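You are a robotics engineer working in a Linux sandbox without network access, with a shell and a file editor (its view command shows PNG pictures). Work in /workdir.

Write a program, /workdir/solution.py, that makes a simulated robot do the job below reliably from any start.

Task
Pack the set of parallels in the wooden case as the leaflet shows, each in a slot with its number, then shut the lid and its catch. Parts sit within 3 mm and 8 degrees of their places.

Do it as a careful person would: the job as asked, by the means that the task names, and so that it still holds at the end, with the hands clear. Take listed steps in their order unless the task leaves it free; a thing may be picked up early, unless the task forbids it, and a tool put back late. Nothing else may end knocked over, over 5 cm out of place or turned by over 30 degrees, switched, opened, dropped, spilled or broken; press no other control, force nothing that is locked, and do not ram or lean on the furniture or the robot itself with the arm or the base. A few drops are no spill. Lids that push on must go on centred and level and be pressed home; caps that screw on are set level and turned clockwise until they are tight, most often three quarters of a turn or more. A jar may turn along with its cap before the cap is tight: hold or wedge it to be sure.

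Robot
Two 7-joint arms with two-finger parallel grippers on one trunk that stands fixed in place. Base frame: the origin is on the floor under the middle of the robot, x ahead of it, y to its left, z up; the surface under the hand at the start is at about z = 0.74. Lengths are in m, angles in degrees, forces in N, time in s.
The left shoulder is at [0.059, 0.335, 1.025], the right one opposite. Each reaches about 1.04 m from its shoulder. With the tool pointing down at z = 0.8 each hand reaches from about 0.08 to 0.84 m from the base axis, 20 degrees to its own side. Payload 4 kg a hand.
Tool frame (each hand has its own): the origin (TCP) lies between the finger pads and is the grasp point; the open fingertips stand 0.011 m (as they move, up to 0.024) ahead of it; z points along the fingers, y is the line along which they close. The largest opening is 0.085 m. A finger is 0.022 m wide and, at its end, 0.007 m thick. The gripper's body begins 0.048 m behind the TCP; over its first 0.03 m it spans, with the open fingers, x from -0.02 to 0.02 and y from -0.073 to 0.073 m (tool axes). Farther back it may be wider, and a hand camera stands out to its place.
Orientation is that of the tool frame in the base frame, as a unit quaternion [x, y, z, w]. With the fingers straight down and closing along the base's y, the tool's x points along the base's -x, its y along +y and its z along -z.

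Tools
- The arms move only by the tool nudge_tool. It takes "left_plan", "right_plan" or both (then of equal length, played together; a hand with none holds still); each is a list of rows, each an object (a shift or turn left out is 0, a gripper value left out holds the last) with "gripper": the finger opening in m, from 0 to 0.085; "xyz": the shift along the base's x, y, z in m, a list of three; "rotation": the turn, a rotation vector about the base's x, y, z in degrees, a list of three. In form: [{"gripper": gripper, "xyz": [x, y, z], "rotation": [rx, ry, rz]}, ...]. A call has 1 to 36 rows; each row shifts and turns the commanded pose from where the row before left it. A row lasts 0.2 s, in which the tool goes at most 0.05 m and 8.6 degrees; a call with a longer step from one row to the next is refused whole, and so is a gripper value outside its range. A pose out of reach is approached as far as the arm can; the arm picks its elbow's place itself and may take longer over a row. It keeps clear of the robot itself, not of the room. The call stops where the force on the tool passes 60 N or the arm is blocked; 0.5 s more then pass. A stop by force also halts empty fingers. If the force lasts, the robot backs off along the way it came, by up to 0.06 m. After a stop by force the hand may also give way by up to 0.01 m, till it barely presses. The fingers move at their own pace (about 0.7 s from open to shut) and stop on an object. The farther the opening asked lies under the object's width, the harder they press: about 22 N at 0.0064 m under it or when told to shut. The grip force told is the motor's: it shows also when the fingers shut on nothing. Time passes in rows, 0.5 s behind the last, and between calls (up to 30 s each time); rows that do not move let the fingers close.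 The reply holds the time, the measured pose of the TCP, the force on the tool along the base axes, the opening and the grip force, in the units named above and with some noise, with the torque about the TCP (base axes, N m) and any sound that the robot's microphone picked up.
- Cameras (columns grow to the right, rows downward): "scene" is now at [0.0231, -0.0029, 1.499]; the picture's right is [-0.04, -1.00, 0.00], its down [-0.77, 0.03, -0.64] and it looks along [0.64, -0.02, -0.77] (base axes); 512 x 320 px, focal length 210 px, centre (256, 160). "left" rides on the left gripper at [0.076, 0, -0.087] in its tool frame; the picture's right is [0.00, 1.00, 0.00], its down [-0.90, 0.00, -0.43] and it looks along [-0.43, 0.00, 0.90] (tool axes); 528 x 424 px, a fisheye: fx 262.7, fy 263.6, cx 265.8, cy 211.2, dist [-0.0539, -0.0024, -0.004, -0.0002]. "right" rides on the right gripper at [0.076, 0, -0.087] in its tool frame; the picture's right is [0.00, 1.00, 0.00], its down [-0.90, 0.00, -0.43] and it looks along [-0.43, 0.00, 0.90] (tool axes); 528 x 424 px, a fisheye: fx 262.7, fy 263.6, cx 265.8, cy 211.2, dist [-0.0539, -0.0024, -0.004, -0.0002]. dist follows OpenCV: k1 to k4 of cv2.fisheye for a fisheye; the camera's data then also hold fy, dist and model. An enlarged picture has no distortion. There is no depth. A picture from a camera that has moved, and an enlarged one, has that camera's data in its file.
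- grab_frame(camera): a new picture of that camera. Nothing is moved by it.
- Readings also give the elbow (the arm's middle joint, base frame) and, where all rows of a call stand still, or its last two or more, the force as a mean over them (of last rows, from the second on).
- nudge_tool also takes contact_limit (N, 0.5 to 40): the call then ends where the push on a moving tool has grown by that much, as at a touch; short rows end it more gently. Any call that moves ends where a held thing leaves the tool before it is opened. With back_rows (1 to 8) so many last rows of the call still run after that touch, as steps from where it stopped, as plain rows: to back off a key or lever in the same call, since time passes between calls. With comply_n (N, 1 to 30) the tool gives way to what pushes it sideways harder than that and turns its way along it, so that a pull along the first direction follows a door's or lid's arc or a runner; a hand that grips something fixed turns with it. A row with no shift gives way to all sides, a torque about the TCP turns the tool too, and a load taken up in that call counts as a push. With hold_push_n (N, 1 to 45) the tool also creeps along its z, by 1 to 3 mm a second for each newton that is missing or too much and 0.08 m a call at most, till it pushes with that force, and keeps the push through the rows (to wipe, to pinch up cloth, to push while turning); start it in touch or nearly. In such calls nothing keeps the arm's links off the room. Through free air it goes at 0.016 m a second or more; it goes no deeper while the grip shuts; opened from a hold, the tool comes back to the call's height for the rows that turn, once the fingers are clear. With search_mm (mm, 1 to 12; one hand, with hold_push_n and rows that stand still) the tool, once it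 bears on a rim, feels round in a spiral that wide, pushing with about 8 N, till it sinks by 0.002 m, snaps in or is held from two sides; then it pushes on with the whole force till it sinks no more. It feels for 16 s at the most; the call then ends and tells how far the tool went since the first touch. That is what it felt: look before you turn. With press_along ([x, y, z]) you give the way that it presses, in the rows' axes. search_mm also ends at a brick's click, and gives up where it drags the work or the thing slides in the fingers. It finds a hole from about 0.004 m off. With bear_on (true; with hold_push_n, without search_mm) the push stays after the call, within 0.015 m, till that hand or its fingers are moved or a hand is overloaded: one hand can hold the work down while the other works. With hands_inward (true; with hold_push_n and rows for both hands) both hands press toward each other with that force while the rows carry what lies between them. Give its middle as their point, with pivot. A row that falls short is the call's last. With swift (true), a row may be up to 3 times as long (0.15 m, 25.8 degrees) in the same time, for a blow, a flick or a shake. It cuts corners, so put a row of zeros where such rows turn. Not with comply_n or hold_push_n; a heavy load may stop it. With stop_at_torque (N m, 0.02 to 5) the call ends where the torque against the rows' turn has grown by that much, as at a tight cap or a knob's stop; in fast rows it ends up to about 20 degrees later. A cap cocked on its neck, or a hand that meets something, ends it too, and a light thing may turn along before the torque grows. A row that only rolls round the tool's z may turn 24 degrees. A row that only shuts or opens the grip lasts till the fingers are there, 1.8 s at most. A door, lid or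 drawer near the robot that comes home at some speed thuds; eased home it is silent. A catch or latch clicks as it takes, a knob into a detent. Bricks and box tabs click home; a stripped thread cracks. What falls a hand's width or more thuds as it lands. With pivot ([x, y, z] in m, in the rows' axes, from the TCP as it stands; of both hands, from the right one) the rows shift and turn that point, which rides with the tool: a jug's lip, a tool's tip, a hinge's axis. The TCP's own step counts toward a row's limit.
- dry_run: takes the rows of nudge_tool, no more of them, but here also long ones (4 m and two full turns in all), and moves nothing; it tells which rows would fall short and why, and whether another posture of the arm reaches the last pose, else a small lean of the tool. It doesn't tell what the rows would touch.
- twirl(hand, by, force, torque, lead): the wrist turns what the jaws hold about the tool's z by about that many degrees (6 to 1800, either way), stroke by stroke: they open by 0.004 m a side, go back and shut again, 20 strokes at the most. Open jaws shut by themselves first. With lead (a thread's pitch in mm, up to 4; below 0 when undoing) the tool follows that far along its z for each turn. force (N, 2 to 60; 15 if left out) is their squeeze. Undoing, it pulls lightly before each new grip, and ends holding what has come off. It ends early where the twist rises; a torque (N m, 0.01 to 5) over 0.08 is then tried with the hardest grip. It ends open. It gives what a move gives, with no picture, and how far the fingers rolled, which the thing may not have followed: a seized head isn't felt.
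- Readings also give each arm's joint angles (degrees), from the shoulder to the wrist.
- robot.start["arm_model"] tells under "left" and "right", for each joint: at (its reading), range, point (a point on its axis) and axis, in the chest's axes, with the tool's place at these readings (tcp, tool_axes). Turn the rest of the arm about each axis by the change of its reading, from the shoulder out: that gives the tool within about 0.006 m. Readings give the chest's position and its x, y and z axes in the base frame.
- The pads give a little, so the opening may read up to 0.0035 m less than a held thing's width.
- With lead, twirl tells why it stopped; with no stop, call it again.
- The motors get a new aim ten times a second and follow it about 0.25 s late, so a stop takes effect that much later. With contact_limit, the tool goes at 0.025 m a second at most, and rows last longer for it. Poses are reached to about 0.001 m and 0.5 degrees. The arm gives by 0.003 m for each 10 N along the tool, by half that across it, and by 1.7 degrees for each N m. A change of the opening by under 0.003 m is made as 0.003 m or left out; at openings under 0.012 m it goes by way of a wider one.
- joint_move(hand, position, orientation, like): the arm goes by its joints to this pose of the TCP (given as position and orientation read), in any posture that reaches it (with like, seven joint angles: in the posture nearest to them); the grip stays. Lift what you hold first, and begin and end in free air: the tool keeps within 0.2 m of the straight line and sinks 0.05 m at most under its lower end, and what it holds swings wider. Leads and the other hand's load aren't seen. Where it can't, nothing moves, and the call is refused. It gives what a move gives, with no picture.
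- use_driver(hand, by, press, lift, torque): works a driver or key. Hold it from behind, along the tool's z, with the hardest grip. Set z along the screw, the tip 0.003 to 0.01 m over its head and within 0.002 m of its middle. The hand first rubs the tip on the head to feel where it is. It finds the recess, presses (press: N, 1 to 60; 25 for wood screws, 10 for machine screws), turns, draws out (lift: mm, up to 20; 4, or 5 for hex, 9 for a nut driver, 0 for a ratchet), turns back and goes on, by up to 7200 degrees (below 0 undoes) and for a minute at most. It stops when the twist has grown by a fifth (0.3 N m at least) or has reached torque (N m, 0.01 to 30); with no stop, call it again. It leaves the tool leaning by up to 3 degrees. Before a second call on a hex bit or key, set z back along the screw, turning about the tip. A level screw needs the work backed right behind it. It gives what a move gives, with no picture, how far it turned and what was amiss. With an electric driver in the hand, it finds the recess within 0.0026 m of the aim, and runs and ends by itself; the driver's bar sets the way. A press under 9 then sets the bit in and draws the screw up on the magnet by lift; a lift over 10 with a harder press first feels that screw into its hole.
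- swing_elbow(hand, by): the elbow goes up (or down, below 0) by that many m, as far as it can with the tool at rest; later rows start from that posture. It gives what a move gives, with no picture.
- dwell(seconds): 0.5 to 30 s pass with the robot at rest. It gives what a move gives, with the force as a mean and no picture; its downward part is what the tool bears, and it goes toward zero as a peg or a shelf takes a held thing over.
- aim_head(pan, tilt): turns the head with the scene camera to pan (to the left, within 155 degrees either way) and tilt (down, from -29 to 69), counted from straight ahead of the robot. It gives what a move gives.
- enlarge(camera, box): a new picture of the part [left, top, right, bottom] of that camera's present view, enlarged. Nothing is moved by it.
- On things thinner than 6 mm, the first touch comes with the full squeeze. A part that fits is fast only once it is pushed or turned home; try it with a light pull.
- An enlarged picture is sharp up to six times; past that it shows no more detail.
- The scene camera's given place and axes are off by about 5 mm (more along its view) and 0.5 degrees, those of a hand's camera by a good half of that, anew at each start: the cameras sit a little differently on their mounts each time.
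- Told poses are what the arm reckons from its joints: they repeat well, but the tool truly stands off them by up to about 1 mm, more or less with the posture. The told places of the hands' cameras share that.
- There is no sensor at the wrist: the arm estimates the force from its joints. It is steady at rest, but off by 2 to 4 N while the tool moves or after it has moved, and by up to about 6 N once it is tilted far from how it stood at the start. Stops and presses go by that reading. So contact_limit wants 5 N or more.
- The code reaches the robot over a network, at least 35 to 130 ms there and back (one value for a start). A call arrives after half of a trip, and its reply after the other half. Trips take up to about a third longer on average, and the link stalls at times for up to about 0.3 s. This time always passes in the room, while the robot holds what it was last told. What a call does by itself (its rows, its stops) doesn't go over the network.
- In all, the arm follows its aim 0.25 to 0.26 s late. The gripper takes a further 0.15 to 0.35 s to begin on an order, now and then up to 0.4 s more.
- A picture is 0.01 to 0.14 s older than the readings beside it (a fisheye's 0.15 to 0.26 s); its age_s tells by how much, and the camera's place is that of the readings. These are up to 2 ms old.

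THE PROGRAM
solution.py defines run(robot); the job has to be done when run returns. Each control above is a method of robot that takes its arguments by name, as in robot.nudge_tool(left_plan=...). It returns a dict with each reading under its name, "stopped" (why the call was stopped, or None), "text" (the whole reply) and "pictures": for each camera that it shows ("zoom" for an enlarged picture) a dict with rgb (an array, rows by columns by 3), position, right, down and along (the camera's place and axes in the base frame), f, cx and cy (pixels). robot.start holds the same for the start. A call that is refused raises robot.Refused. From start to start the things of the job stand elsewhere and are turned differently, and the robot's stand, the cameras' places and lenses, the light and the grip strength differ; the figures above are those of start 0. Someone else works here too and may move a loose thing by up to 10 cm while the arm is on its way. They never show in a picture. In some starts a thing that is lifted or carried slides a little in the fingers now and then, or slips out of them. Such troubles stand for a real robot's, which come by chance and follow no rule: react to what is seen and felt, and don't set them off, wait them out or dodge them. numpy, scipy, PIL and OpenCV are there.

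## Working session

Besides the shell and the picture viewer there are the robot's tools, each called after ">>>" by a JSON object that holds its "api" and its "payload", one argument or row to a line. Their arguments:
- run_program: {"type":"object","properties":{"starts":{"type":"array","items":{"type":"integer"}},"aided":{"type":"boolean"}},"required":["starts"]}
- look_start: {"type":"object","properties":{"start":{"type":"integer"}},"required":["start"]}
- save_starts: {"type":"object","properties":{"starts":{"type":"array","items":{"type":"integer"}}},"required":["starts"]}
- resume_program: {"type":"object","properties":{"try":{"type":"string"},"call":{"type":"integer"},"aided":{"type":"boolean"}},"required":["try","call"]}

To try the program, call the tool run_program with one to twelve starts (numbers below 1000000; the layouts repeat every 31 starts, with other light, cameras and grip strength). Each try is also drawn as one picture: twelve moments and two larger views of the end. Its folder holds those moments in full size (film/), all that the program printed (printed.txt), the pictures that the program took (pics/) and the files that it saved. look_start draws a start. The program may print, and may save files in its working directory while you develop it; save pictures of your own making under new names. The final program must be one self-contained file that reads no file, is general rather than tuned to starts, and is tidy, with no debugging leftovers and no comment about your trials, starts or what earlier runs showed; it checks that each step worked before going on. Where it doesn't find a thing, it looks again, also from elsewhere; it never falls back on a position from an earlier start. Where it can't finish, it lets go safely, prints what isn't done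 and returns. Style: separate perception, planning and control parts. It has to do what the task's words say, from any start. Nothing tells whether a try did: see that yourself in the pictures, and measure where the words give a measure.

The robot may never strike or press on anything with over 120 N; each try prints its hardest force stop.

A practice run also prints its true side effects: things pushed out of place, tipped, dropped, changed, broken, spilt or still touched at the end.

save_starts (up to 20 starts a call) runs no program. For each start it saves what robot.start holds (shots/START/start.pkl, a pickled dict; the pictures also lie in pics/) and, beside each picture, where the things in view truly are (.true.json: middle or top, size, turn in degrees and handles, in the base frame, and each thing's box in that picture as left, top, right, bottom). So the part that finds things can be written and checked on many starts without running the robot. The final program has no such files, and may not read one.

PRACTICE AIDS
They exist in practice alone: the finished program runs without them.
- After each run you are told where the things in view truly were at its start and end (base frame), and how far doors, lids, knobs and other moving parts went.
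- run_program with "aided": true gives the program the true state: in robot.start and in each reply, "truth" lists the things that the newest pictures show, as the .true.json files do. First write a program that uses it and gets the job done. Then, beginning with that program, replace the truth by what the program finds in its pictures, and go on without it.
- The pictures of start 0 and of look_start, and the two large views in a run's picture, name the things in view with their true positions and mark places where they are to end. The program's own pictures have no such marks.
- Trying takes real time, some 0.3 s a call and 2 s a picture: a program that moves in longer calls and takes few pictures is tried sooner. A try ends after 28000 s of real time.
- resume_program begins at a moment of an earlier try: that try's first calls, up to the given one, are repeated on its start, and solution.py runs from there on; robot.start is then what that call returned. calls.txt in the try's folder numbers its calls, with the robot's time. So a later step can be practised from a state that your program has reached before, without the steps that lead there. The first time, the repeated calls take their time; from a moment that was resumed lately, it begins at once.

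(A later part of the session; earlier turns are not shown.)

```bash
cd /workdir && cat src/12_see_parts.py
```

```text
# ---- the bench and the loose parts ----------------------------------------------------
def blobs(mask, least):
    count, labels, stats, _ = cv2.connectedComponentsWithStats(mask.astype(np.uint8))
    return [labels == k for k in range(1, count) if stats[k, cv2.CC_STAT_AREA] >= least]


def footprint(points):
    """The least level rectangle around some points: its frame, length and width."""
    middle, spans, angle = cv2.minAreaRect(points[:, :2].astype(np.float32))
    yaw = wrap((angle + (90 if spans[0] < spans[1] else 0)) * DEG, np.pi)
    return Frame.level(*middle, points[0, 2], yaw), max(spans), min(spans)


def blanked(view, image, boxes):
    """A copy of an image of a view, with zeros where the boxes and the fingers show."""
    image = image.copy()
    for box in list(boxes) + view.fingers:
        pixels = np.clip(view.project(box.points(0.03)), -2000, 2000).astype(np.int32)
        cv2.fillConvexPoly(image, cv2.convexHull(pixels), 0)
    return image


class BenchMap:
    """A picture laid flat on the bench, without the parts of it that some boxes take up."""

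    def __init__(self, view, screens):
        self.view = view
        self.patch = Patch(Frame.level(0.67, 0.0, TABLE_Z), (0.42, 0.66), 1.5 * MM)
        rgb = view.colours(self.patch.points)
        clear = blanked(view, np.ones(view.rgb.shape[:2], np.float32), screens)
        self.seen = (view.sample(clear, self.patch.points) > 0.5) & (rgb.max(axis=-1) > 45)
        self.red, self.blue = np.moveaxis(cv2.blur(hues(rgb), (2, 2)) - view.tint, -1, 0)
        self.green = self.seen & (np.hypot(self.red, self.blue) < 0.13)
        self.light = brightness(rgb) - np.median(brightness(rgb)[self.green])

    def racks(self):
        """The blue racks on the green, each with a mark for how well it shows."""
        blue = ~spread(~spread(self.seen & (self.blue > 0.45), 8), 8)
        for blob in blobs(blue, 4000):
            top = self.view.at_height(self.patch.points[blob], TABLE_Z + RACK_SIZE[2])
            frame, length, width = footprint(top)
            miss = abs(length - RACK_SIZE[0]) + abs(width - RACK_SIZE[1])
            around = spread(blob, 10) & ~spread(blob, 4) & self.seen & (self.blue < 0.4)
            if miss < 0.06 and self.green[around].sum() > 0.4 * around.sum():
                sight = frame.p - self.view.camera.p
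                yield 1 - 10 * miss + 0.3 * np.linalg.norm(sight[:2]) / sight[2], frame

    def top(self):
        """Points of the bench that show green."""
        return self.patch.points[~spread(~self.green, 4)][:, :2]

    def leaflet(self, bench):
        """The foot of the leaflet on the bench: its length and a frame at its right end; or None."""
        paper = self.seen & (self.light > 0.25) & (np.hypot(self.red - 0.35, self.blue - 0.08) < 0.2)
        paper &= bench.distance(self.patch.points) < 0
        paper = ~spread(~spread(spread(~spread(~paper, 3), 3), 6), 6)
        sheets = blobs(paper, 2500)
        if not sheets:
            return None
        feet = []
        for axes in (Frame.level(0.0, 0.0, 0.0, yaw * DEG) for yaw in range(-15, 16)):
            points = axes.local(self.patch.points[max(sheets, key=np.sum)])
            feet.append((points[points[:, 0] < points[:, 0].min() + 10 * MM], axes))
        foot, axes = max(feet, key=lambda foot: len(foot[0]))
        return np.ptp(foot[:, 1]), axes @ Frame(foot.min(axis=0))


def block_outline(kind, height, eye):
    """The edges of a block that an eye sees; the face that looks at it counts the most."""
    half, faces = np.r_[kind.size[:2], height] / 2 - kind.bevel, []
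    for axis, sign in itertools.product(range(3), (1, -1)):
        spans = np.delete(np.diag(half), axis, axis=0)
        centre = sign * half[axis] * np.eye(3)[axis] - height / 2 * UP
        sight = unit(eye - centre)
        u, v = spans - np.outer(spans @ sight, sight)
        breadth = 2 * np.linalg.norm(np.cross(u, v)) / max(np.linalg.norm(u), np.linalg.norm(v))
        if sign * sight[axis] > 0 and breadth > 1.5 * MM:
            faces.append((sign * sight[axis], sides(centre + rectangle(1, 1)[:, :2] @ spans)))
    lines = {}
    for rank, (_, edges) in enumerate(sorted(faces, key=lambda face: -face[0])):
        for a, b in edges:
            lines.setdefault(tuple((a + b).round(6)), trace([(a, b)], 4 if rank else 12))
    return np.vstack(list(lines.values()))


def bottle_outline(height, eye):
    """The rims and the flanks of the oil bottle that an eye sees."""
    cap, body = BOTTLE.top[0] / 2, BOTTLE.size[0] / 2
    outward = np.array([heading(a * DEG) for a in range(0, 360, 15)])
    parts = []
    for radius, depth, whole in ((cap, 0, eye[2] > 0), (cap, CAP_HEIGHT, False),
                                 (body, BOTTLE_SHOULDER, eye[2] > 0), (body, height, eye[2] < -height)):
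        rim = np.stack([radius * outward - depth * UP, np.cross(UP, outward)], axis=1)
        parts.append(rim[whole | (outward @ eye > radius)])
    if np.linalg.norm(eye[:2]) > 0.3 * np.linalg.norm(eye):
        across = unit(np.cross(UP, eye))
        parts.append(trace([(s * r * across - a * UP, s * r * across - b * UP) for s in (1, -1)
                            for r, a, b in ((cap, 0, CAP_HEIGHT), (body, BOTTLE_SHOULDER, height))], 5))
    return np.vstack(parts)


def fit_part(views, kind, frame, freedom, screens=(), sunk=0.0):
    """A part's frame near the given one, and how clearly it shows there, from 0 to 1.

    The freedom counts in level axes, x heading the way of the part's.
    """
    level, height = Frame.level(*frame.p, frame.yaw), kind.height - sunk
    tilt, eyes = level.inverse() @ frame, [frame.local(view.camera.p) for view in views]
    outlines = [bottle_outline(height, eye) if kind.is_round else block_outline(kind, height, eye)
                for eye in eyes]
    fitted, support = fit_outline(views, [o @ tilt.R.T for o in outlines], level, freedom, screens)
    return fitted @ tilt, support.mean()


def fit_held(view, kind, frame):
    """The frame of a part in the fingers: as it was gripped, slid down or, seldom, turned."""
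    pads, fits = [box.grown(1.3 * MM) for box in view.fingers[::3]], []
    for drop, freedom, doubt in ((0, leeway(0.8, 0.4, 0.3, 0, 0.15, 0.2), 0.0),
                                 (5, leeway(0.8, 0.4, 1.4, 0, 0.15, 0.2), 0.04),
                                 (3, leeway(2.0, 0.4, 2.5, 0, 3.0, 0.2), 0.15)):
        fitted, clear = fit_part([view], kind, frame.shifted(-drop * MM * UP), freedom, pads)
        fits.append((clear - doubt, fitted))
    log('  held', [(round(c, 2), show(frame.inverse() @ f)) for c, f in fits])
    clear, fitted = max(fits, key=lambda fit: fit[0])
    return fitted if clear > 0.3 else frame


def tipped(kind, seat, side):
    """The frame of a parallel that leans to one side as far as its slot lets it."""
    return seat.turned(side * SLOT_LEAN * seat.R[:, 0], seat((3 * MM - kind.height) * UP))


def find_at_seat(view, kind, seat, screens):
    """The seat if a part shows upright in it; its frame if it leans or is on the rim; else None."""
    lying, fits = [(seat, 0.6, 0.0), (seat.shifted(RECESS_DEPTH * UP), 1.5, 0.0)], []
    for end in () if kind.is_round else (-1, 1):
        foot = seat([end * kind.size[0] / 2, 0.0, -kind.height])
        tilted = seat.turned(end * RECESS_DEPTH / kind.size[0] * seat.R[:, 1], foot)
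        lying.append((tilted.shifted(-end * 3 * MM * seat.R[:, 0]), 2.0, 0.0))
        if kind.height * np.tan(SLOT_LEAN) > kind.size[1]:
            lying.append((tipped(kind, seat, end), 0.6, 0.1))
    for frame, along, doubt in lying:
        freedom = leeway(along, 0.7, 0.3, 0, 0.1, 0.3)
        fitted, clear = fit_part([view], kind, frame, freedom, screens, RECESS_DEPTH)
        fits.append((clear - doubt, seat if frame is seat else fitted))
    log('  seated', np.round([fit[0] for fit in fits], 2))
    clear, frame = max(fits, key=lambda fit: fit[0])
    return frame if clear > 0.38 else None


def find_parallels(view, rack):
    """For each parallel that stands across a rack, its frame and clearness if of each size."""
    kind, step = PARALLELS[34], 0.5 * MM
    around = Frame.level(*rack.p[:2], RACK_FLOOR_Z + kind.height, rack.yaw + np.pi / 2)
    fine = Patch(around, np.array(kind.top) / 2 + 4 * MM, step)
    pattern = np.float32((np.abs(fine.xy) < np.array(kind.top) / 2).all(axis=-1))
    places = Patch(around, (12 * MM, RACK_SIZE[0] / 2 + 10 * MM), step)
    flat = view.colours(Patch(around, (fine.count + places.count) * step, step).points).mean(axis=-1)
    scores = cv2.matchTemplate(flat, cv2.GaussianBlur(pattern, (0, 0), 1.0), cv2.TM_CCOEFF_NORMED)
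    outline, found = trace(sides(rectangle(*np.array(kind.top) / 2)), 12), []
    while scores.max() > 0.45:
        _, (column, row) = peak(scores)
        scores[max(int(row) - 20, 0):int(row) + 21] = 0
        fits = []
        for kind in PARALLELS.values():
            top = Frame(view.at_height(places.point(column, row), RACK_FLOOR_Z + kind.height), around.R)
            frame, support = fit_outline([view], [outline], top, leeway(2, 0.6, 0, 0, 0, 0.7))
            fits.append((frame, support.mean()))
        if max(clear for _, clear in fits) > 0.45:
            found.append(fits)
    return found


def name_parallels(found):
    """The parts that best explain such fits, with at most a pair of each size."""
    clear = np.array([[clear for _, clear in fits] for fits in found]).reshape(-1, len(SIZES))
    rows, columns = linear_sum_assignment(np.repeat(clear, 2, axis=1), maximize=True)
    return [Part(PARALLELS[SIZES[k]], found[row][k][0]) for row, k in zip(rows, columns // 2)]


# ---- searching for a part that may lie anyhow -----------------------------------------
def sightings(view, kind, top, screens):
    """Points of the bench where a wide picture has the colour of a kind, with the areas."""
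    beyond = np.array([-15 if 'steel' in kind.colours else 45, -15]) * MM    # the floor is grey too
    height = kind.height / 2 if kind.is_round else 10 * MM
    patch = Patch(Frame(np.r_[top.frame.p[:2], TABLE_Z + height]), top.half[:2] + beyond, 1.5 * MM)
    mask = view.sample(blanked(view, view.mask(kind.colours), screens), patch.points) > 0.5
    for blob in blobs(spread(mask, 3), 100):
        solid = blob & ~spread(~mask, 1)
        if solid.sum() > 5:
            yield patch.points[solid].mean(axis=0), (blob & mask).sum() * patch.step ** 2


def frame_along(origin, x):
    """A frame with a given x axis and a level y axis."""
    y = unit(np.cross(UP, x) + 1e-9)
    return Frame(origin, np.array([x, y, np.cross(x, y)]).T)


def gaps(points, boxes):
    return np.min([box.distance(points) for box in boxes], axis=0)


def block_edges(half, step):
    """Points along the twelve edges of a block, and for each the axis along which it runs."""
    points, runs = [], []
    for run, signs in itertools.product(range(3), itertools.product((-1, 1), repeat=2)):
        ticks = np.linspace(-1, 1, int(2 * half[run] / step) + 2)[1:-1]
        points += [np.insert(np.array(signs, float), run, tick) * half for tick in ticks]
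        runs += [run] * len(ticks)
    return np.array(points), np.array(runs)


class Clues:
    """An enlarged picture, with what the known things hide in it and which edges they explain."""

    def __init__(self, view, fixtures, parts):
        self.view, size = view, np.array(view.rgb.shape[1::-1])
        grid = np.dstack(np.meshgrid(*[np.arange(1, count, 3) for count in size]))
        rays = unit(np.dstack([(grid - view.centre) / view.focal, np.ones(grid.shape[:2])])) @ view.camera.R.T
        boxes = [part.box() for part in parts]
        depth = np.min([box.entry(view.camera.p, rays) for box in fixtures + boxes + view.fingers], axis=0)
        self.depth = cv2.resize(np.float32(np.minimum(depth, 2)), size, interpolation=cv2.INTER_NEAREST)
        known = np.zeros(size[::-1], bool)
        for box in boxes:
            points = box.frame(block_edges(box.half, MM)[0])
            pixels = view.project(points[self.open(points[None])[0]])
            columns, rows = pixels.round().clip(0, size - 1).astype(int).T
            known[rows, columns] = True
        self.fresh = np.float32(1 - 0.85 * spread(known, 3))

    def open(self, points):
        """Whether no known thing hides the points."""
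        depth = np.linalg.norm(points - self.view.camera.p, axis=-1)
        return depth < self.view.sample(self.depth, points) + 3 * MM

    def edges(self, points, along):
        """How clearly edges show at the points, and how much that tells."""
        return self.view.edges(points, along), self.open(points) * self.view.sample(self.fresh, points)


def free_edges(clues, length, colours, solids):
    """Frames on edges of a length and colour that no known thing explains, x along them."""
    ends = []
    for a, b in itertools.combinations([clue.view for clue in clues], 2):
        normals = unit(np.cross(b.lines[:, 0], b.lines[:, 1]))
        depths = normals @ (b.camera.p - a.camera.p) / (a.lines @ normals.T)
        ends.append((a.camera.p + a.lines[:, :, None] * depths[..., None]).swapaxes(1, 2).reshape(-1, 2, 3))
    ends = np.vstack(ends)
    middles, spans = ends.mean(axis=1), ends[:, 1] - ends[:, 0]
    sizes = np.linalg.norm(spans, axis=1)
    heights = middles[:, 2] - TABLE_Z
    likely = (heights > 0) & (heights < 0.11) & (sizes > 0.25 * length) & (sizes < 1.1 * length)
    likely[likely] = gaps(middles[likely], solids) > 0.5 * MM
    if not likely.any():
        return []
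    middles, ways = middles[likely, None][:30000], unit(spans[likely, None])[:30000]
    points = middles + ways * np.linspace(-length, length, 81)[:, None]
    clear, weight = np.array([clue.edges(points, ways) for clue in clues]).swapaxes(0, 1)
    clear *= [clue.view.sample(np.float32(spread(clue.view.mask(colours), 3)), points) for clue in clues]
    support = ((clear * weight).sum(axis=0) + 0.1) / (weight.sum(axis=0) + 1)
    scores = sliding_window_view(support, 45, axis=1) @ np.r_[-2, -2, np.ones(41), -2, -2] / 41
    frames = []
    for k in np.argsort(-scores.max(axis=1))[:600]:
        middle, way = points[k, scores[k].argmax() + 22], ways[k, 0]
        tips = middle + np.outer([-0.5, 0.5], length * way)
        apart = (np.abs(frame.local(tips) * [0.04, 1, 1]).max() > 2.5 * MM for frame in frames)
        if len(frames) < 24 and all(apart):
            frames.append(frame_along(middle, way))
    return frames


def rate_blocks(clues, kind, frames):
    """How much blocks at some frames explain of the pictures.

    Steel faces that look up are bright and plain, with clear edges; the others mirror the bench.
    """
    half = np.array(kind.size) / 2
    axes = np.array([frame.R for frame in frames])
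    middles = np.array([frame.p for frame in frames]) - half[2] * axes[:, :, 2]
    local, runs = block_edges(half, 5 * MM)
    normals = np.sign(local) * (1 - np.eye(3)[runs])
    inner = half * list(itertools.product(np.linspace(-0.9, 0.9, 10), (-1, 1), (-0.65, -0.2, 0.2, 0.65)))
    total = 0.0
    for clue in clues:
        eyes = np.einsum('ni,nij->nj', clue.view.camera.p - middles, axes)[:, None]
        facing = normals * unit(eyes - local)
        expected = 0.12 + 0.3 * np.clip(normals * axes[:, None, 2] * (facing > 0), 0, 1).max(axis=-1)
        points = middles[:, None] + local @ axes.transpose(0, 2, 1)
        clear, weight = clue.edges(points, axes[:, :, runs].swapaxes(1, 2))
        total = total + ((clear - expected) * weight * np.clip(facing.max(axis=-1) / 0.25, 0, 1)).sum(axis=1)
        points, side = middles[:, None] + inner @ axes.transpose(0, 2, 1), np.sign(inner[:, 1])
        weight = clue.open(points) * np.clip(side * axes[:, 2:, 1], 0, 1) * (side * unit(eyes)[..., 1] > 0.25)
        clear = np.maximum(*[clue.view.edges(points, axes[:, None, :, run]) for run in (0, 2)])
        total = total - (clear * weight).sum(axis=1)
    return total / len(clues) / 40


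def resting_frames(edge, run, kind, solids, floors):
    """Frames in which a block rests on known things, with an edge along one of its axes there."""
    half, order = np.array(kind.size) / 2, np.roll(np.arange(3), run)
    axes = np.vstack([edge.R @ turn(np.outer(np.arange(0, 360, 3) * DEG, [1, 0, 0]))[:, :, order]] * 2)
    corners = np.repeat([[0, 1, 1], [0, -1, 1]], 120, axis=0)[:, order] * half
    middles = edge.p - np.einsum('nij,nj->ni', axes, corners)
    points = middles[:, None] + Box(Frame(np.zeros(3)), half).points(12 * MM) @ axes.transpose(0, 2, 1)
    near = [boxes[:1] + [box for box in boxes if box.distance(edge.p) < 0.11] for boxes in (floors, solids)]
    under, around = [gaps(points, boxes).min(axis=1) for boxes in near]
    rests = (under > -2.5 * MM) & (around < 4 * MM)
    return [Frame(middle + half[2] * R[:, 2], R) for middle, R in zip(middles[rests], axes[rests])]


def nudged_frames(part):
    """Frames in which an upright part may be after a knock: slid along or tipped sideways."""
    foot = part.frame(-part.kind.height * UP)
    return [part.frame.turned(roll * DEG * part.frame.R[:, 0], foot).shifted(slide * MM * part.frame.R[:, 0])
            for roll in np.arange(-24, 24.1, 1.5) for slide in range(-20, 21, 4)]


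def bottle_guesses(views, near, screens):
    """Frames in which the pictures may show the oil bottle, by its red cap and amber body."""
    def carve(colours, middle, half):
        masks = [blanked(view, view.mask(colours), screens) for view in views]
        patch = Patch(Frame(np.r_[middle[:2], TABLE_Z]), (half, half), 1.5 * MM)
        points = patch.points + np.arange(0, 0.09, 1.5 * MM)[:, None, None, None] * UP
        flat = points.reshape(-1, points.shape[2], 3)
        votes = np.sum([view.sample(mask, flat) > 0.5 for view, mask in zip(views, masks)], axis=0)
        return points, votes.reshape(points.shape[:3])

    points, votes = carve(('cap', 'stone'), near, 0.12)
    fill = uniform_filter(votes ** 2.0, 7) - uniform_filter(votes ** 2.0, 21)
    if fill.max() < 1:
        return []
    cap = points[np.unravel_index(fill.argmax(), fill.shape)]
    cap = points[(np.linalg.norm(points - cap, axis=-1) < 12 * MM) & (votes == votes.max())].mean(axis=0)
    points, votes = carve(('oil',), cap, 0.04)
    body = points[(np.linalg.norm(points - cap, axis=-1) < 40 * MM) & (votes >= max(votes.max(), 2))]
    ways = [UP, *unit((cap - body.mean(axis=0)) * [[1, 1, 1], [1, 1, 0]])] if len(body) else [UP]
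    return [frame_along(cap + CAP_HEIGHT / 2 * way, way) @ Frame(np.zeros(3), turn([0.0, np.pi / 2, 0.0]))
            for way in ways]


def flipped(kind, frame):
    return frame @ Frame(-kind.height * UP, turn([np.pi, 0.0, 0.0]))


def ink_under_top(views, kind, frame):
    """How much print shows where a parallel has its number, just under its top."""
    ink = []
    for view in views:
        face = np.array([0.0, np.sign(frame.local(view.camera.p)[1]) * kind.size[1] / 2, -5 * MM])
        patch = Patch(frame @ Frame(face, turn([np.pi / 2, 0.0, 0.0])), (7 * MM, 1.5 * MM), 0.25 * MM)
        ink.append(brightness(view.colours(patch.points)).std())
    return np.median(ink)


def settled(kind, frame):
    """The frame made level and set on the floor under it, as far as it nearly is so."""
    corners, axis = kind.box(frame).points(), np.abs(frame.R[2]).argmax()
    level = frame.turned(upturn(frame.R[:, axis] * np.sign(frame.R[2, axis])), corners.mean(axis=0))
    if np.linalg.norm(kind.box(level).points() - corners, axis=1).max() > 2 * MM:
        return frame
    rises = FLOORS - kind.box(level).points()[:, 2].min()
    rise = rises[np.abs(rises).argmin()]
    return level.shifted(rise * UP) if abs(rise) < 2 * MM else level


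def colour_share(views, kind, frame, screens):
    """How much of a block's uppermost face the pictures show, and in the block's colour."""
    half, axis = np.array(kind.size) / 2, np.abs(frame.R[2]).argmax()
    out = np.eye(3)[axis]
    face = Box(kind.box(frame).frame @ Frame(np.sign(frame.R[2, axis]) * half * out), (half - MM) * (1 - out))
    points = face.points(4 * MM)[None]
    return np.mean([view.sample(view.mask(kind.colours), points) * view.shows(points, screens)
                    for view in views])


def find_bottle(views, near, screens):
    """The frame of the oil bottle, however it lies, if some close pictures show it; or None."""
    fits = [fit_part(views, BOTTLE, guess, leeway(2, 2, 3, 6, 6, 6), screens)
            for guess in bottle_guesses(views, near, screens)]
    frame, clear = max(fits, key=lambda fit: fit[1], default=(None, 0.0))
    return settled(BOTTLE, frame) if clear > 0.33 else None


def is_rightly_sized(clues, kind, frame):
    """Whether no parallel of the next size explains the pictures clearly better."""
    rivals = [rate_blocks(clues, other, [frame, frame @ Frame((other.height - kind.height) * UP)]).max()
              for other in PARALLELS.values() if 0 < abs(other.height - kind.height) < 5 * MM]
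    return kind is STONE or max(rivals) < rate_blocks(clues, kind, [frame])[0] + 0.03


def seem_moved(views, bench):
    """The loose blocks whose places some close pictures show, but not the blocks themselves."""
    clues = [Clues(view, bench.furniture(), []) for view in views]
    return [part for part in bench.loose() if not part.kind.is_round
            and sum(view.shows(part.frame.p, bench.screens(without=part), 40) for view in views) > 1
            and rate_blocks(clues, part.kind, [part.frame])[0] < 0.12]


def seen_leans(views, bench):
    """Each packed parallel with its frame in some close pictures: upright, or tipped in its slot."""
    clues = [Clues(view, bench.furniture(), []) for view in views]
    for part in bench.packed(*PARALLELS.values()):
        seat = bench.case @ part.kind.seat(part.seat)
        frames = [seat, tipped(part.kind, seat, -1), tipped(part.kind, seat, 1)]
        yield part, frames[np.argmax(rate_blocks(clues, part.kind, frames) + [0.05, 0, 0])]


def fallen_home(clues, bench):
    """The blocks that the bench lacks and that show in their seats."""
    parts = [Part(kind, bench.case @ kind.seat(seat))
             for kind in bench.missing() for seat in bench.free_seats(kind)]
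    return [part for part in parts if rate_blocks(clues, part.kind, [part.frame])[0] > 0.2]


def kinship(bench, kind, frame):
    """A bonus for a block about where one of its kind was, and a penalty where another lost one was.

    A parallel in a groove looks like a lower one on the groove's edge, so their past must tell.
    """
    middle = kind.box(frame).frame.p
    before = {part.kind for part in bench.former if part.box().distance(middle) < 8 * MM
              and np.abs(np.diag(part.frame.R.T @ frame.R)).min() > np.cos(30 * DEG)}
    return 0.1 if kind in before else -0.1 * bool(before & set(bench.missing()))


def find_block(views, bench):
    """A block that the bench lacks and some close pictures show, or None.

    A seated parallel also looks like one that leans, with the edge of a slot for its own.
    """
    solids, floors, screens = bench.boxes(), bench.boxes(sunk=RECESS_DEPTH), bench.screens()
    clues = [Clues(view, bench.furniture(), bench.parts) for view in views]
    edges, guesses, fits = cache(partial(free_edges, clues, solids=solids)), [], []
    for kind in bench.missing()[:4]:
        groups = [resting_frames(edge, run, kind, solids, floors)
                  for run in ((0,) if kind is STONE else (0, 2))
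                  for edge in edges(kind.size[run], kind.colours)]
        groups += [nudged_frames(part) for part in bench.former
                   if part.kind is kind and any(view.shows(part.frame.p) for view in views)]
        for frames in filter(None, groups):
            rates = rate_blocks(clues, kind, frames)
            guess = frames[rates.argmax()]
            if rates.max() > 0.02:
                guesses.append((rates.max() + kinship(bench, kind, guess), kind, guess))
    for _, kind, guess in sorted(guesses, key=lambda guess: -guess[0])[:6]:
        frame = settled(kind, fit_part(views, kind, guess, leeway(2, 0.6, 0.6, 2, 0.7, 0.5), screens)[0])
        rate = rate_blocks(clues, kind, [frame])[0]
        log('  guess', kind.name, round(_, 2), round(rate, 2), kind.box(frame).frame.p.round(3), frame.R[2].round(2), round(float(colour_share(views, kind, frame, screens)), 2), is_rightly_sized(clues, kind, frame))
        if (rate > 0.2 and colour_share(views, kind, frame, screens) > 0.25
                and is_rightly_sized(clues, kind, frame)):
            is_level = np.abs(frame.R[2]).max() > 0.9999
            fits.append((rate + kinship(bench, kind, frame) + 0.04 * is_level, kind, frame))
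    seated = next(iter(fallen_home(clues, bench)), None)
    fits = [fit for fit in fits if seated is None or abs(fit[2].R[2, 1]) < 0.2]
    if not fits:
        return seated
    rate, kind, frame = max(fits, key=lambda fit: fit[0])
    log(rate=rate)
    ways, lying = (frame, flipped(kind, frame)), kind is not STONE and abs(frame.R[2, 2]) < 0.9
    return Part(kind, max(ways, key=lambda way: ink_under_top(views, kind, way) if lying else way.R[2, 2]))
```

```bash
cd /workdir && cat src/40_survey.py src/50_pack.py
```

```text
class Scout:
    """Moves the hands' cameras about to find out where things are."""

    def __init__(self, robot):
        self.arms = [Arm(robot, 'left'), Arm(robot, 'right')]
        self.reaches = [arm.reach for arm in self.arms]
        self.bench = None

    # ---- sharing the room ----
    def other(self, arm):
        return self.arms[1 - self.arms.index(arm)]

    def boxes_for(self, arm):
        """All that an arm must keep clear of, the other arm with its load too."""
        other = self.other(arm)
        load = [] if other.load is None else [other.load.kind.box(other.tool @ other.load.frame)]
        return self.bench.boxes() + other.reach.boxes(other.tool, other.opening) + load

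    def rest(self, arm):
        pose = np.array([0.42, 0.48 * arm.side, TABLE_Z + 0.33, 0.0, 0.0, 0.0])
        if pose_distance(arm.aim, pose) > 0.02:
            arm.travel(pose, self.boxes_for(arm))
        arm.untwist()

    def use(self, arm):
        """Takes the other arm out of this one's way."""
        self.rest(self.other(arm))
        if arm.is_twisted() and arm.load is None:
            self.rest(arm)
        return arm

    def arm_of(self, reach):
        return self.use(self.arms[self.reaches.index(reach)])

    def nearest_arm(self, point):
        return min(self.arms, key=lambda arm: abs(point[1] - arm.reach.shoulder[1]))

    def check_time(self):
        if max(arm.reading['time_s'] for arm in self.arms) > TIME_LIMIT:
            raise Hopeless('the job takes too long')

    def close_views(self, arm, points, eyes, yaws=None):
        """Up to four enlarged pictures of the points, each from another place."""
        boxes, tried = self.bench.boxes(), []
        for pose in vantages(arm.reach, arm.aim, points, eyes, arm.balls(), boxes,
                             self.bench.lid_boxes(), yaws):
            eye = pose_frame(pose)(CAMERA_PLACE)
            if all(level_distance(eye, other) > 0.055 for other in tried):
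                tried.append(eye)
                self.use(arm).travel(pose, boxes, rest=2)
                yield arm.zoom(points)
            if len(tried) == 4:
                return

    # ---- the first look round ----
    def survey(self):
        views = [arm.first_view for arm in self.arms]
        for arm in self.arms:
            arm.follow([np.r_[arm.aim[:2], TABLE_Z + 0.4, arm.aim[3:]]])
            arm.untwist()
            arm.follow([overlook(arm.reach, 0.65, 0.33 * arm.side)], rest=1)
            views.append(arm.look())
        left = self.arms[0]
        for x, y in ((0.68, 0.03), (0.76, 0.1), (0.6, 0.0)):
            left.follow([overlook(left.reach, x, y)], rest=1)
            views.append(left.look())
            case = find_case(views[-1])
            if case is not None:
                break
        else:
            raise Trouble('the case was not found')
        self.bench = lay_out(views, case)
        for view in self.wide_views(case.p) if len(self.bench.racks) < 2 else ():
            views.append(view)
            self.bench = lay_out(views, case)
            if len(self.bench.racks) > 1:
                break
        for arm in self.arms:
            self.calibrate(arm)
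        self.read_racks()
        for kind in (STONE, BOTTLE):
            with attempt():
                self.search(kind, views=views)

    def calibrate(self, arm):
        """Finds how a hand's camera sits on its mount, by the case as seen from two sides."""
        views, cases = [], []
        for side in (1, -1, 1, -1):
            case = self.bench.case
            points, eyes = case(1.15 * ARROWS[[0, 7, 24, 31]]), eyes_over(case.p, 0.2)
            yaws = arm.reach.outward(case.p) + side * np.arange(70, 111, 20) * DEG
            view = next(self.close_views(arm, points, eyes, yaws), None)
            if view is not None:
                _, rough = match_case(view, case, 0.16, np.arange(-2, 3) * DEG, MM)
                views.append(view)
                cases.append(refine_case(view, rough, rough.p, [], calibrated=False))
            if view is None or cases[-1] is None:
                self.find_case_again(arm)
                views, cases = [], []
            if len(views) == 2:
                arm.mount, case = fit_mount(views, cases)
                log('CAL', arm.hand, arm.mount.p / MM, Rotation.from_matrix(arm.mount.R).as_rotvec(degrees=True), case.p, case.yaw / DEG)
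                return self.bench.place_case(case)
        raise Trouble('the case could not be seen closely')

    def read_racks(self):
        """Notes the parallels that stand in the racks."""
        found = []
        for rack in self.bench.racks:
            top, best = rack.shifted(20 * MM * UP), []
            points = Box(top, np.array([0.13, 0.055, 0.0])).points()
            for view in self.close_views(self.nearest_arm(rack.p), points, eyes_over(top.p, 0.24)):
                best = max(best, find_parallels(view, rack), key=len)
                if len(best) == len(SIZES):
                    break
            found += best
        self.bench.parts += name_parallels(found)
        log('RACK', [(p.kind.name[:2], (p.frame.p[:2] / MM).round().tolist()) for p in self.bench.parts])

    # ---- looking again ----
    def find_case_again(self, arm):
        bench = self.bench
        for shift in (0.0, 0.0), (0.06, 0.06), (-0.06, -0.06):
            self.use(arm).travel(overlook(arm.reach, *bench.case.p[:2] + shift), bench.boxes(), rest=2)
            case = find_case(arm.look(), bench.packed())
            log('CASE AGAIN', show(case and bench.case.inverse() @ case))
            if case is not None:
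                return bench.place_case(case)
        raise Hopeless('the open case was not found again')

    def wide_views(self, near):
        """Pictures from high over the bench, the first of them near a point."""
        places = [np.array([x, y]) for x in (0.55, 0.75) for y in (-0.3, -0.1, 0.1, 0.3)]
        for place in sorted(places, key=lambda place: level_distance(place, near)):
            arm = self.use(self.nearest_arm(place))
            arm.travel(overlook(arm.reach, *place), self.bench.boxes(), rest=2)
            yield arm.look()

    def likely_places(self, kind, near, views):
        """Lists of points near which a part may be: where it was lost, and where its colour shows."""
        bench = self.bench
        if near is not None:
            yield [near]
        alike = [case_box(bench.case)] if 'steel' in kind.colours else wall_boxes(bench.case)
        screens = bench.screens() + [box.grown(4 * MM) for box in alike]
        more = ([view] for view in self.wide_views(bench.case.p if near is None else near))
        for some in itertools.chain([views], more):
            spots = [spot for view in some for spot in sightings(view, kind, bench.top, screens)]
            log('SPOTS', kind.name, [(p[:2].round(3).tolist(), round(a * 1e6)) for p, a in spots])
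            yield [point for point, _ in sorted(spots, key=lambda spot: -spot[1])]
        yield from bench.case(rectangle(*INSERT_HALF / 2))[:, None]

    def search(self, kind, near=None, views=()):
        """Finds a part of a kind that is not where it was last seen, and notes it."""
        known, tried = self.bench.count(kind), []
        for points in self.likely_places(kind, near, views):
            new = (point for point in points if all(level_distance(point, old) > 0.03 for old in tried))
            for point in itertools.islice(new, 2):
                self.check_time()
                tried.append(point)
                leads = [part.box().frame.p for part in self.examine(kind, point)]
                for lead in [lead for lead in leads if level_distance(lead, point) > 0.045][:1]:
                    self.examine(kind, lead)
                if self.bench.count(kind) > known:
                    return
        raise Missing(f'the {kind.name} was not found')

    def views_around(self, point):
        """Enlarged pictures of a place on the bench from several sides."""
        point, arm, views = np.r_[point[:2], INSERT_Z], self.nearest_arm(point), []
        for arm in (arm, self.other(arm)):
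            if len(views) < 3:
                views += self.close_views(arm, point + rectangle(0.09, 0.09), eyes_around(point, 0.2))
        return views

    def examine(self, kind, point):
        """Notes the parts that have turned up or moved near a point, and returns them."""
        bench, views = self.bench, self.views_around(point)
        if len(views) < 2:
            return []
        for part, frame in seen_leans(views, bench):
            part.frame = frame
        moved = seem_moved(views, bench)
        strays = [part for part in bench.loose() if part.astray and part not in moved
                  and part.kind is kind and level_distance(part.box().frame.p, point) < 10 * MM]
        for part in moved + strays:
            bench.take(part)
        count = len(bench.parts)
        bottle = find_bottle(views, point, bench.screens()) if kind is BOTTLE else None
        if bottle is not None:
            bench.note(BOTTLE, bottle)
        for part in iter(partial(find_block, views, bench), None):
            bench.note(part.kind, part.frame)
        found = bench.parts[count:]
        bench.parts += [part for part in moved if part.kind in bench.missing() and not any(
            new.kind is part.kind and new.box().distance(part.frame.p) < 0.03 for new in found)]
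        log('FOUND', kind.name, 'near', point[:2], len(views), 'moved', [p.kind.name[:2] for p in moved], found=found)
        return sorted(found + moved, key=lambda part: part.kind is not kind)


class Packer(Scout):
    """Brings the parts into the case."""

    def grasp(self, arm, move, in_air=False):
        """Looks at a part closely, and takes it between the fingers; the way to draw it out."""
        bench, grip, kind = self.bench, move.grip, move.part.kind
        out = ways_out([move.start @ grip.tool], [LIFT])[0, 0]
        over = arm.reach.pose(move.start.shifted(out) @ grip.tool)
        arm.travel(over, self.boxes_for(arm), grip.opening, rest=2)
        view = arm.zoom(kind.box(move.start).grown(9 * MM).points())
        if in_air:
            giver = self.other(arm)
            screens, freedom = finger_boxes(giver.tool, giver.opening), leeway(1.5, 1.5, 1.5, 1.5, 1.5, 1.5)
        else:
            bench.take(move.part)
            screens, freedom = bench.screens(), leeway(2, 1.5, 0.3, 0, 0.1, 1)
        frame, clear = fit_part([view], kind, move.start, freedom, screens)
        log('TAKE', kind.name, arm.hand, show(move.start.inverse() @ frame), round(clear, 2), 'cost', round(move.cost, 2), 'grip', show(grip.tool)[:3])
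        if clear < 0.3:
            raise Lost(kind, move.start.p, 'is not where it was')
        if not in_air:
            frame.p[2] = move.start.p[2]
        tool = frame @ grip.tool
        reached = arm.steer([tool.shifted(2 * out / 3), tool], contact_limit=12, rest=1)
        held = grip.tool.inverse()
        held = held.shifted(((arm.tool.inverse() @ frame).p - held.p) * [1, 0, 1])
        if not (reached and arm.pinch(grip.width)):
            arm.release(grip.opening)
            arm.shift(out)
            raise Lost(kind, frame.p, 'did not come between the fingers')
        arm.load = Part(kind, held)
        return out

    def carry(self, arm, tool, rest=2):
        """Takes the tool with its load to a frame, low over the bench and away from its edges."""
        bench = self.bench
        hazard = partial(bench.hazard, scatter=30 * MM) if arm.load.kind.is_round else bench.hazard
        arm.travel(arm.reach.pose(tool), bench.boxes(), rest=rest, hazard=hazard, gates=bench.gates())

    def hand_over(self, giver, move):
        """Holds a part out, and lets the other arm take it; returns that arm."""
        taker, onward = self.other(giver), move.onward
        self.carry(giver, move.goal @ move.grip.tool)
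        start = giver.tool @ giver.load.frame @ move.goal.inverse() @ onward.start
        try:
            self.grasp(taker, replace(onward, start=start), in_air=True)
        except Lost as trouble:
            giver.follow([giver.aim])
            raise Trouble(trouble)
        giver.release(move.grip.opening)
        giver.shift(-40 * MM * giver.tool.R[:, 2])
        return self.use(taker)

    def measure_case(self, arm, points, screens=()):
        """Looks at the case around some points; the view, and whether the case was there."""
        bench, middle = self.bench, points.mean(axis=0)
        ahead = (2 * middle + arm.tool(CAMERA_PLACE)) / 3
        marks = ARROWS[np.argsort(np.linalg.norm((bench.case(ARROWS) - ahead)[:, :2], axis=1))[:9]]
        view = arm.zoom(np.vstack([points, bench.case(marks + 8 * MM * unit(marks - marks.mean(axis=0)))]))
        case = refine_case(view, bench.case, middle, bench.screens() + list(screens))
        log('  case', show(case and bench.case.inverse() @ case))
        if case is not None:
            bench.place_case(case)
        return view, case is not None

    def watch(self, arm):
        """Measures the held part and the case under it; the part's frame in the tool's."""
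        kind, frame = arm.load.kind, arm.tool @ arm.load.frame
        box = kind.box(frame).grown(2 * MM)
        view, found = self.measure_case(arm, box.grown(4 * MM).points(), [box])
        return arm.tool.inverse() @ fit_held(view, kind, frame), found

    def insert(self, arm, held, goal):
        """Lowers the held part into its seat, and tells whether it went all the way."""
        over, *rest = plan_insertion(arm.reach, arm.load.kind, goal, held)
        for tools, limit in (([over], 12), ([over], 12), (rest, 20)):
            free = arm.steer(tools, 0.02, rest=1, contact_limit=limit)
            log('  stage', free, show(held.inverse() @ tools[-1].inverse() @ arm.tool @ held), arm.read('wrist_force'))
            if not free:
                arm.shift(HOVER * UP)
                raise Trouble(f'the {arm.load.kind.name} met something over its place')
        arm.shift(-13 * MM * UP, 0.02, rest=1, contact_limit=15)
        log('  seat', show(goal.inverse() @ arm.tool @ held), arm.read('wrist_force'))
        return goal.local(arm.tool(held.p))[2] < 2.6 * MM

    def hold_at_door(self, arm, seat):
        """Brings the held part near a seat and measures both; the seat's frame in the case's."""
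        bench, kind, grip = self.bench, arm.load.kind, Grip(arm.load.frame.inverse(), arm.opening)
        for _ in range(3):
            cost, goal = placings(arm.reach, bench, arm.load, bench.case @ kind.seat(seat), [grip])[0]
            if np.isinf(cost):
                raise Trouble(f'the place of the {kind.name} is out of reach')
            place = bench.case.inverse() @ goal
            self.carry(arm, goal.shifted(door_shift(bench.case, goal)) @ grip.tool)
            held, found = self.watch(arm)
            if found:
                return place, held
            self.find_case_again(self.other(arm))
            self.use(arm)
        raise Trouble(f'the place of the {kind.name} could not be seen')

    def deliver(self, arm, seat):
        """Puts the held part into one of its seats.

        A block that has one end on the rim stands safely there, and is later taken anew.
        """
        bench, kind, grip = self.bench, arm.load.kind, Grip(arm.load.frame.inverse(), arm.opening)
        place, held = self.hold_at_door(arm, seat)
        for _ in range(3):
            arm.steer([(bench.case @ place).shifted(HOVER * UP) @ held.inverse()], rest=2, contact_limit=12)
            held, _ = self.watch(arm)
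            if self.insert(arm, held, bench.case @ place) or not kind.is_round:
                break
            arm.shift(10 * MM * UP)
        else:
            raise Trouble(f'the {kind.name} does not go into its place')
        self.let_go(arm, arm.tool.shifted(1.5 * MM * UP), seat, grip.opening)

    def let_go(self, arm, tool, seat, opening):
        """Leaves the held part in a seat, with the tool about at a frame, and looks whether it sits there."""
        bench, kind = self.bench, arm.load.kind
        part = Part(kind, bench.case @ kind.seat(seat), seat)
        lean = RELEASE_LEAN * (kind in map(PARALLELS.get, SIZES[1:])) * bench.case.R[:, 0]
        arm.steer([tool.turned(lean, part.frame(-kind.height * UP))])
        arm.release(opening)
        arm.shift(28 * MM * UP)
        bench.parts.append(part)
        self.inspect(arm, part)

    def inspect(self, arm, part):
        """Makes sure, by a look from the side, that a packed part sits in its seat."""
        bench, kind, frame = self.bench, part.kind, None
        for sides in (90, -90), (45, -45, 135, -135):
            points = part.box().grown(6 * MM).points()
            eyes = eyes_around(part.frame.p, 0.15, [heading(part.frame.yaw + a * DEG) for a in sides])
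            poses = vantages(arm.reach, arm.aim, points, eyes, arm.balls(), bench.boxes(), bench.lid_boxes())
            for pose in itertools.islice(poses, 1):
                arm.travel(pose, bench.boxes(), rest=2)
                view, found = self.measure_case(arm, points)
                frame = find_at_seat(view, kind, part.frame, bench.screens(without=part)) if found else None
                if frame is part.frame:
                    return
                if not found:
                    self.find_case_again(arm)
        bench.take(part)
        if frame is None:
            raise Lost(kind, part.frame.p, 'is not in its place')
        bench.parts.append(Part(kind, frame, astray=True))
        raise Trouble(f'the {kind.name} does not sit right in its place')

    def set_down(self, arm, goals):
        """Puts the held part on the bench, at the first of some frames that the arm reaches."""
        bench, kind, grip = self.bench, arm.load.kind, Grip(arm.load.frame.inverse(), arm.opening)
        for goal in goals:
            cost, goal = placings(arm.reach, bench, arm.load, goal, [grip])[0]
            if np.isfinite(cost):
                self.carry(self.use(arm), goal.shifted(LIFT * UP) @ grip.tool, rest=0)
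                arm.steer([goal.shifted(-MM * UP) @ grip.tool], rest=1, contact_limit=8)
                arm.release(grip.opening)
                arm.shift(LIFT * UP)
                if goal.R[2, 2] < 0.999:
                    raise Lost(kind, goal.p, 'was laid down')
                return bench.note(kind, goal)
        arm.shift((TABLE_Z - arm.tool.p[2]) * UP, 0.025, contact_limit=8)
        arm.release(grip.opening)
        arm.shift(LIFT * UP)
        raise Lost(kind, arm.tool.p, 'was laid down where it was')

    def empty_hands(self):
        """Stands what a hand holds on the bench, or else lays it there."""
        for arm in self.arms:
            if arm.load is not None:
                kind, held = arm.load.kind, arm.load.frame
                hanging = Frame(arm.tool.p, FINGERS_DOWN @ held.R)
                laid = [spot.shifted(5 * MM * UP) for frame in (on_its_side(kind, hanging), hanging)
                        for spot in free_spots(self.bench, kind, frame)]
                self.set_down(arm, free_spots(self.bench, kind, Frame(arm.tool.p)) + laid)

    def shove(self, arm, nudge):
        """Shifts a part that no hand can take; it has to be looked for afterwards."""
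        arm.travel(arm.reach.pose(nudge.tool.shifted(LIFT * UP)), self.bench.boxes(), 0.0, rest=1)
        self.bench.take(nudge.part)
        if nudge.on_top:
            arm.steer([nudge.tool.shifted(-3 * MM * UP)], contact_limit=5)
            arm.shift(nudge.shift, 0.03, hold_push_n=8, press_along=(-UP).tolist())
            arm.aim = arm.measured_pose()
        elif arm.steer([nudge.tool], rest=1, contact_limit=6):
            arm.shift(nudge.shift, 0.03, contact_limit=8)
        gone = arm.tool.p - nudge.tool.p
        log('PUSH', 'drag' if nudge.on_top else 'behind', (nudge.shift / MM).round(), 'tool z', nudge.tool.R[:, 2].round(2), 'went', (gone / MM).round(), arm.read('wrist_force'))
        arm.shift(LIFT * UP)
        raise Pushed(nudge.part.kind, nudge.part.box().frame.p + 0.8 * gone, 'had to be pushed')

    def move_one(self, kind):
        """Takes a loose part of a kind to its seat, or else to a better place on the bench."""
        bench, moves = self.bench, plan_next(self.reaches, self.bench, kind)
        if not moves:
            part = bench.loose(kind)[-1]
            bench.take(part)
            raise Lost(kind, part.box().frame.p, 'is out of reach')
        busy = min(self.arms, key=lambda arm: level_distance(arm.aim, bench.case.p))
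        move = max(moves, key=lambda move: move.reach is busy.reach)
        arm = self.arm_of(move.reach)
        move.part.tries += 1
        if isinstance(move, Nudge):
            return self.shove(arm, move)
        slide = slide_clear(bench, move.part)
        out = self.grasp(arm, move)
        if move.seat is not None and stands_in(move.part, move.goal):
            tool = nearest_like(move.part.kind, move.goal, move.start) @ arm.load.frame.inverse()
            return self.let_go(arm, tool, move.seat, move.grip.opening)
        if slide.any() and not arm.shift(slide, 0.025, contact_limit=10):
            arm.release(move.grip.opening)
            arm.shift(out)
            raise Lost(move.part.kind, arm.tool.p, 'is stuck under the lid')
        arm.way_out = out
        if move.onward is not None:
            self.deliver(self.hand_over(arm, move), move.onward.seat)
        elif move.seat is not None:
            self.deliver(arm, move.seat)
        else:
            self.set_down(arm, [move.goal])

    def pack(self, kind):
        """Fills the seats of a kind, mending what goes wrong unless the same goes wrong too often."""
        bench, lost, troubles = self.bench, None, []
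        while bench.free_seats(kind):
            self.check_time()
            texts = [str(trouble) for trouble in troubles]
            stuck = any(texts.count(str(trouble)) >= trouble.patience for trouble in troubles)
            if stuck and lost is None or len(troubles) > 15:
                raise Trouble(f'the {kind.name} could not be packed')
            try:
                self.empty_hands()
                last, lost = lost, None
                if last is not None:
                    self.search(last.kind, last.point)
                elif bench.loose(kind):
                    self.move_one(kind)
                else:
                    self.search(kind)
            except Missing:
                raise
            except Trouble as trouble:
                print(f'Trouble: {trouble}.')
                log('TROUBLE', trouble)
                troubles.append(trouble)
                lost = trouble if isinstance(trouble, Lost) else None
```

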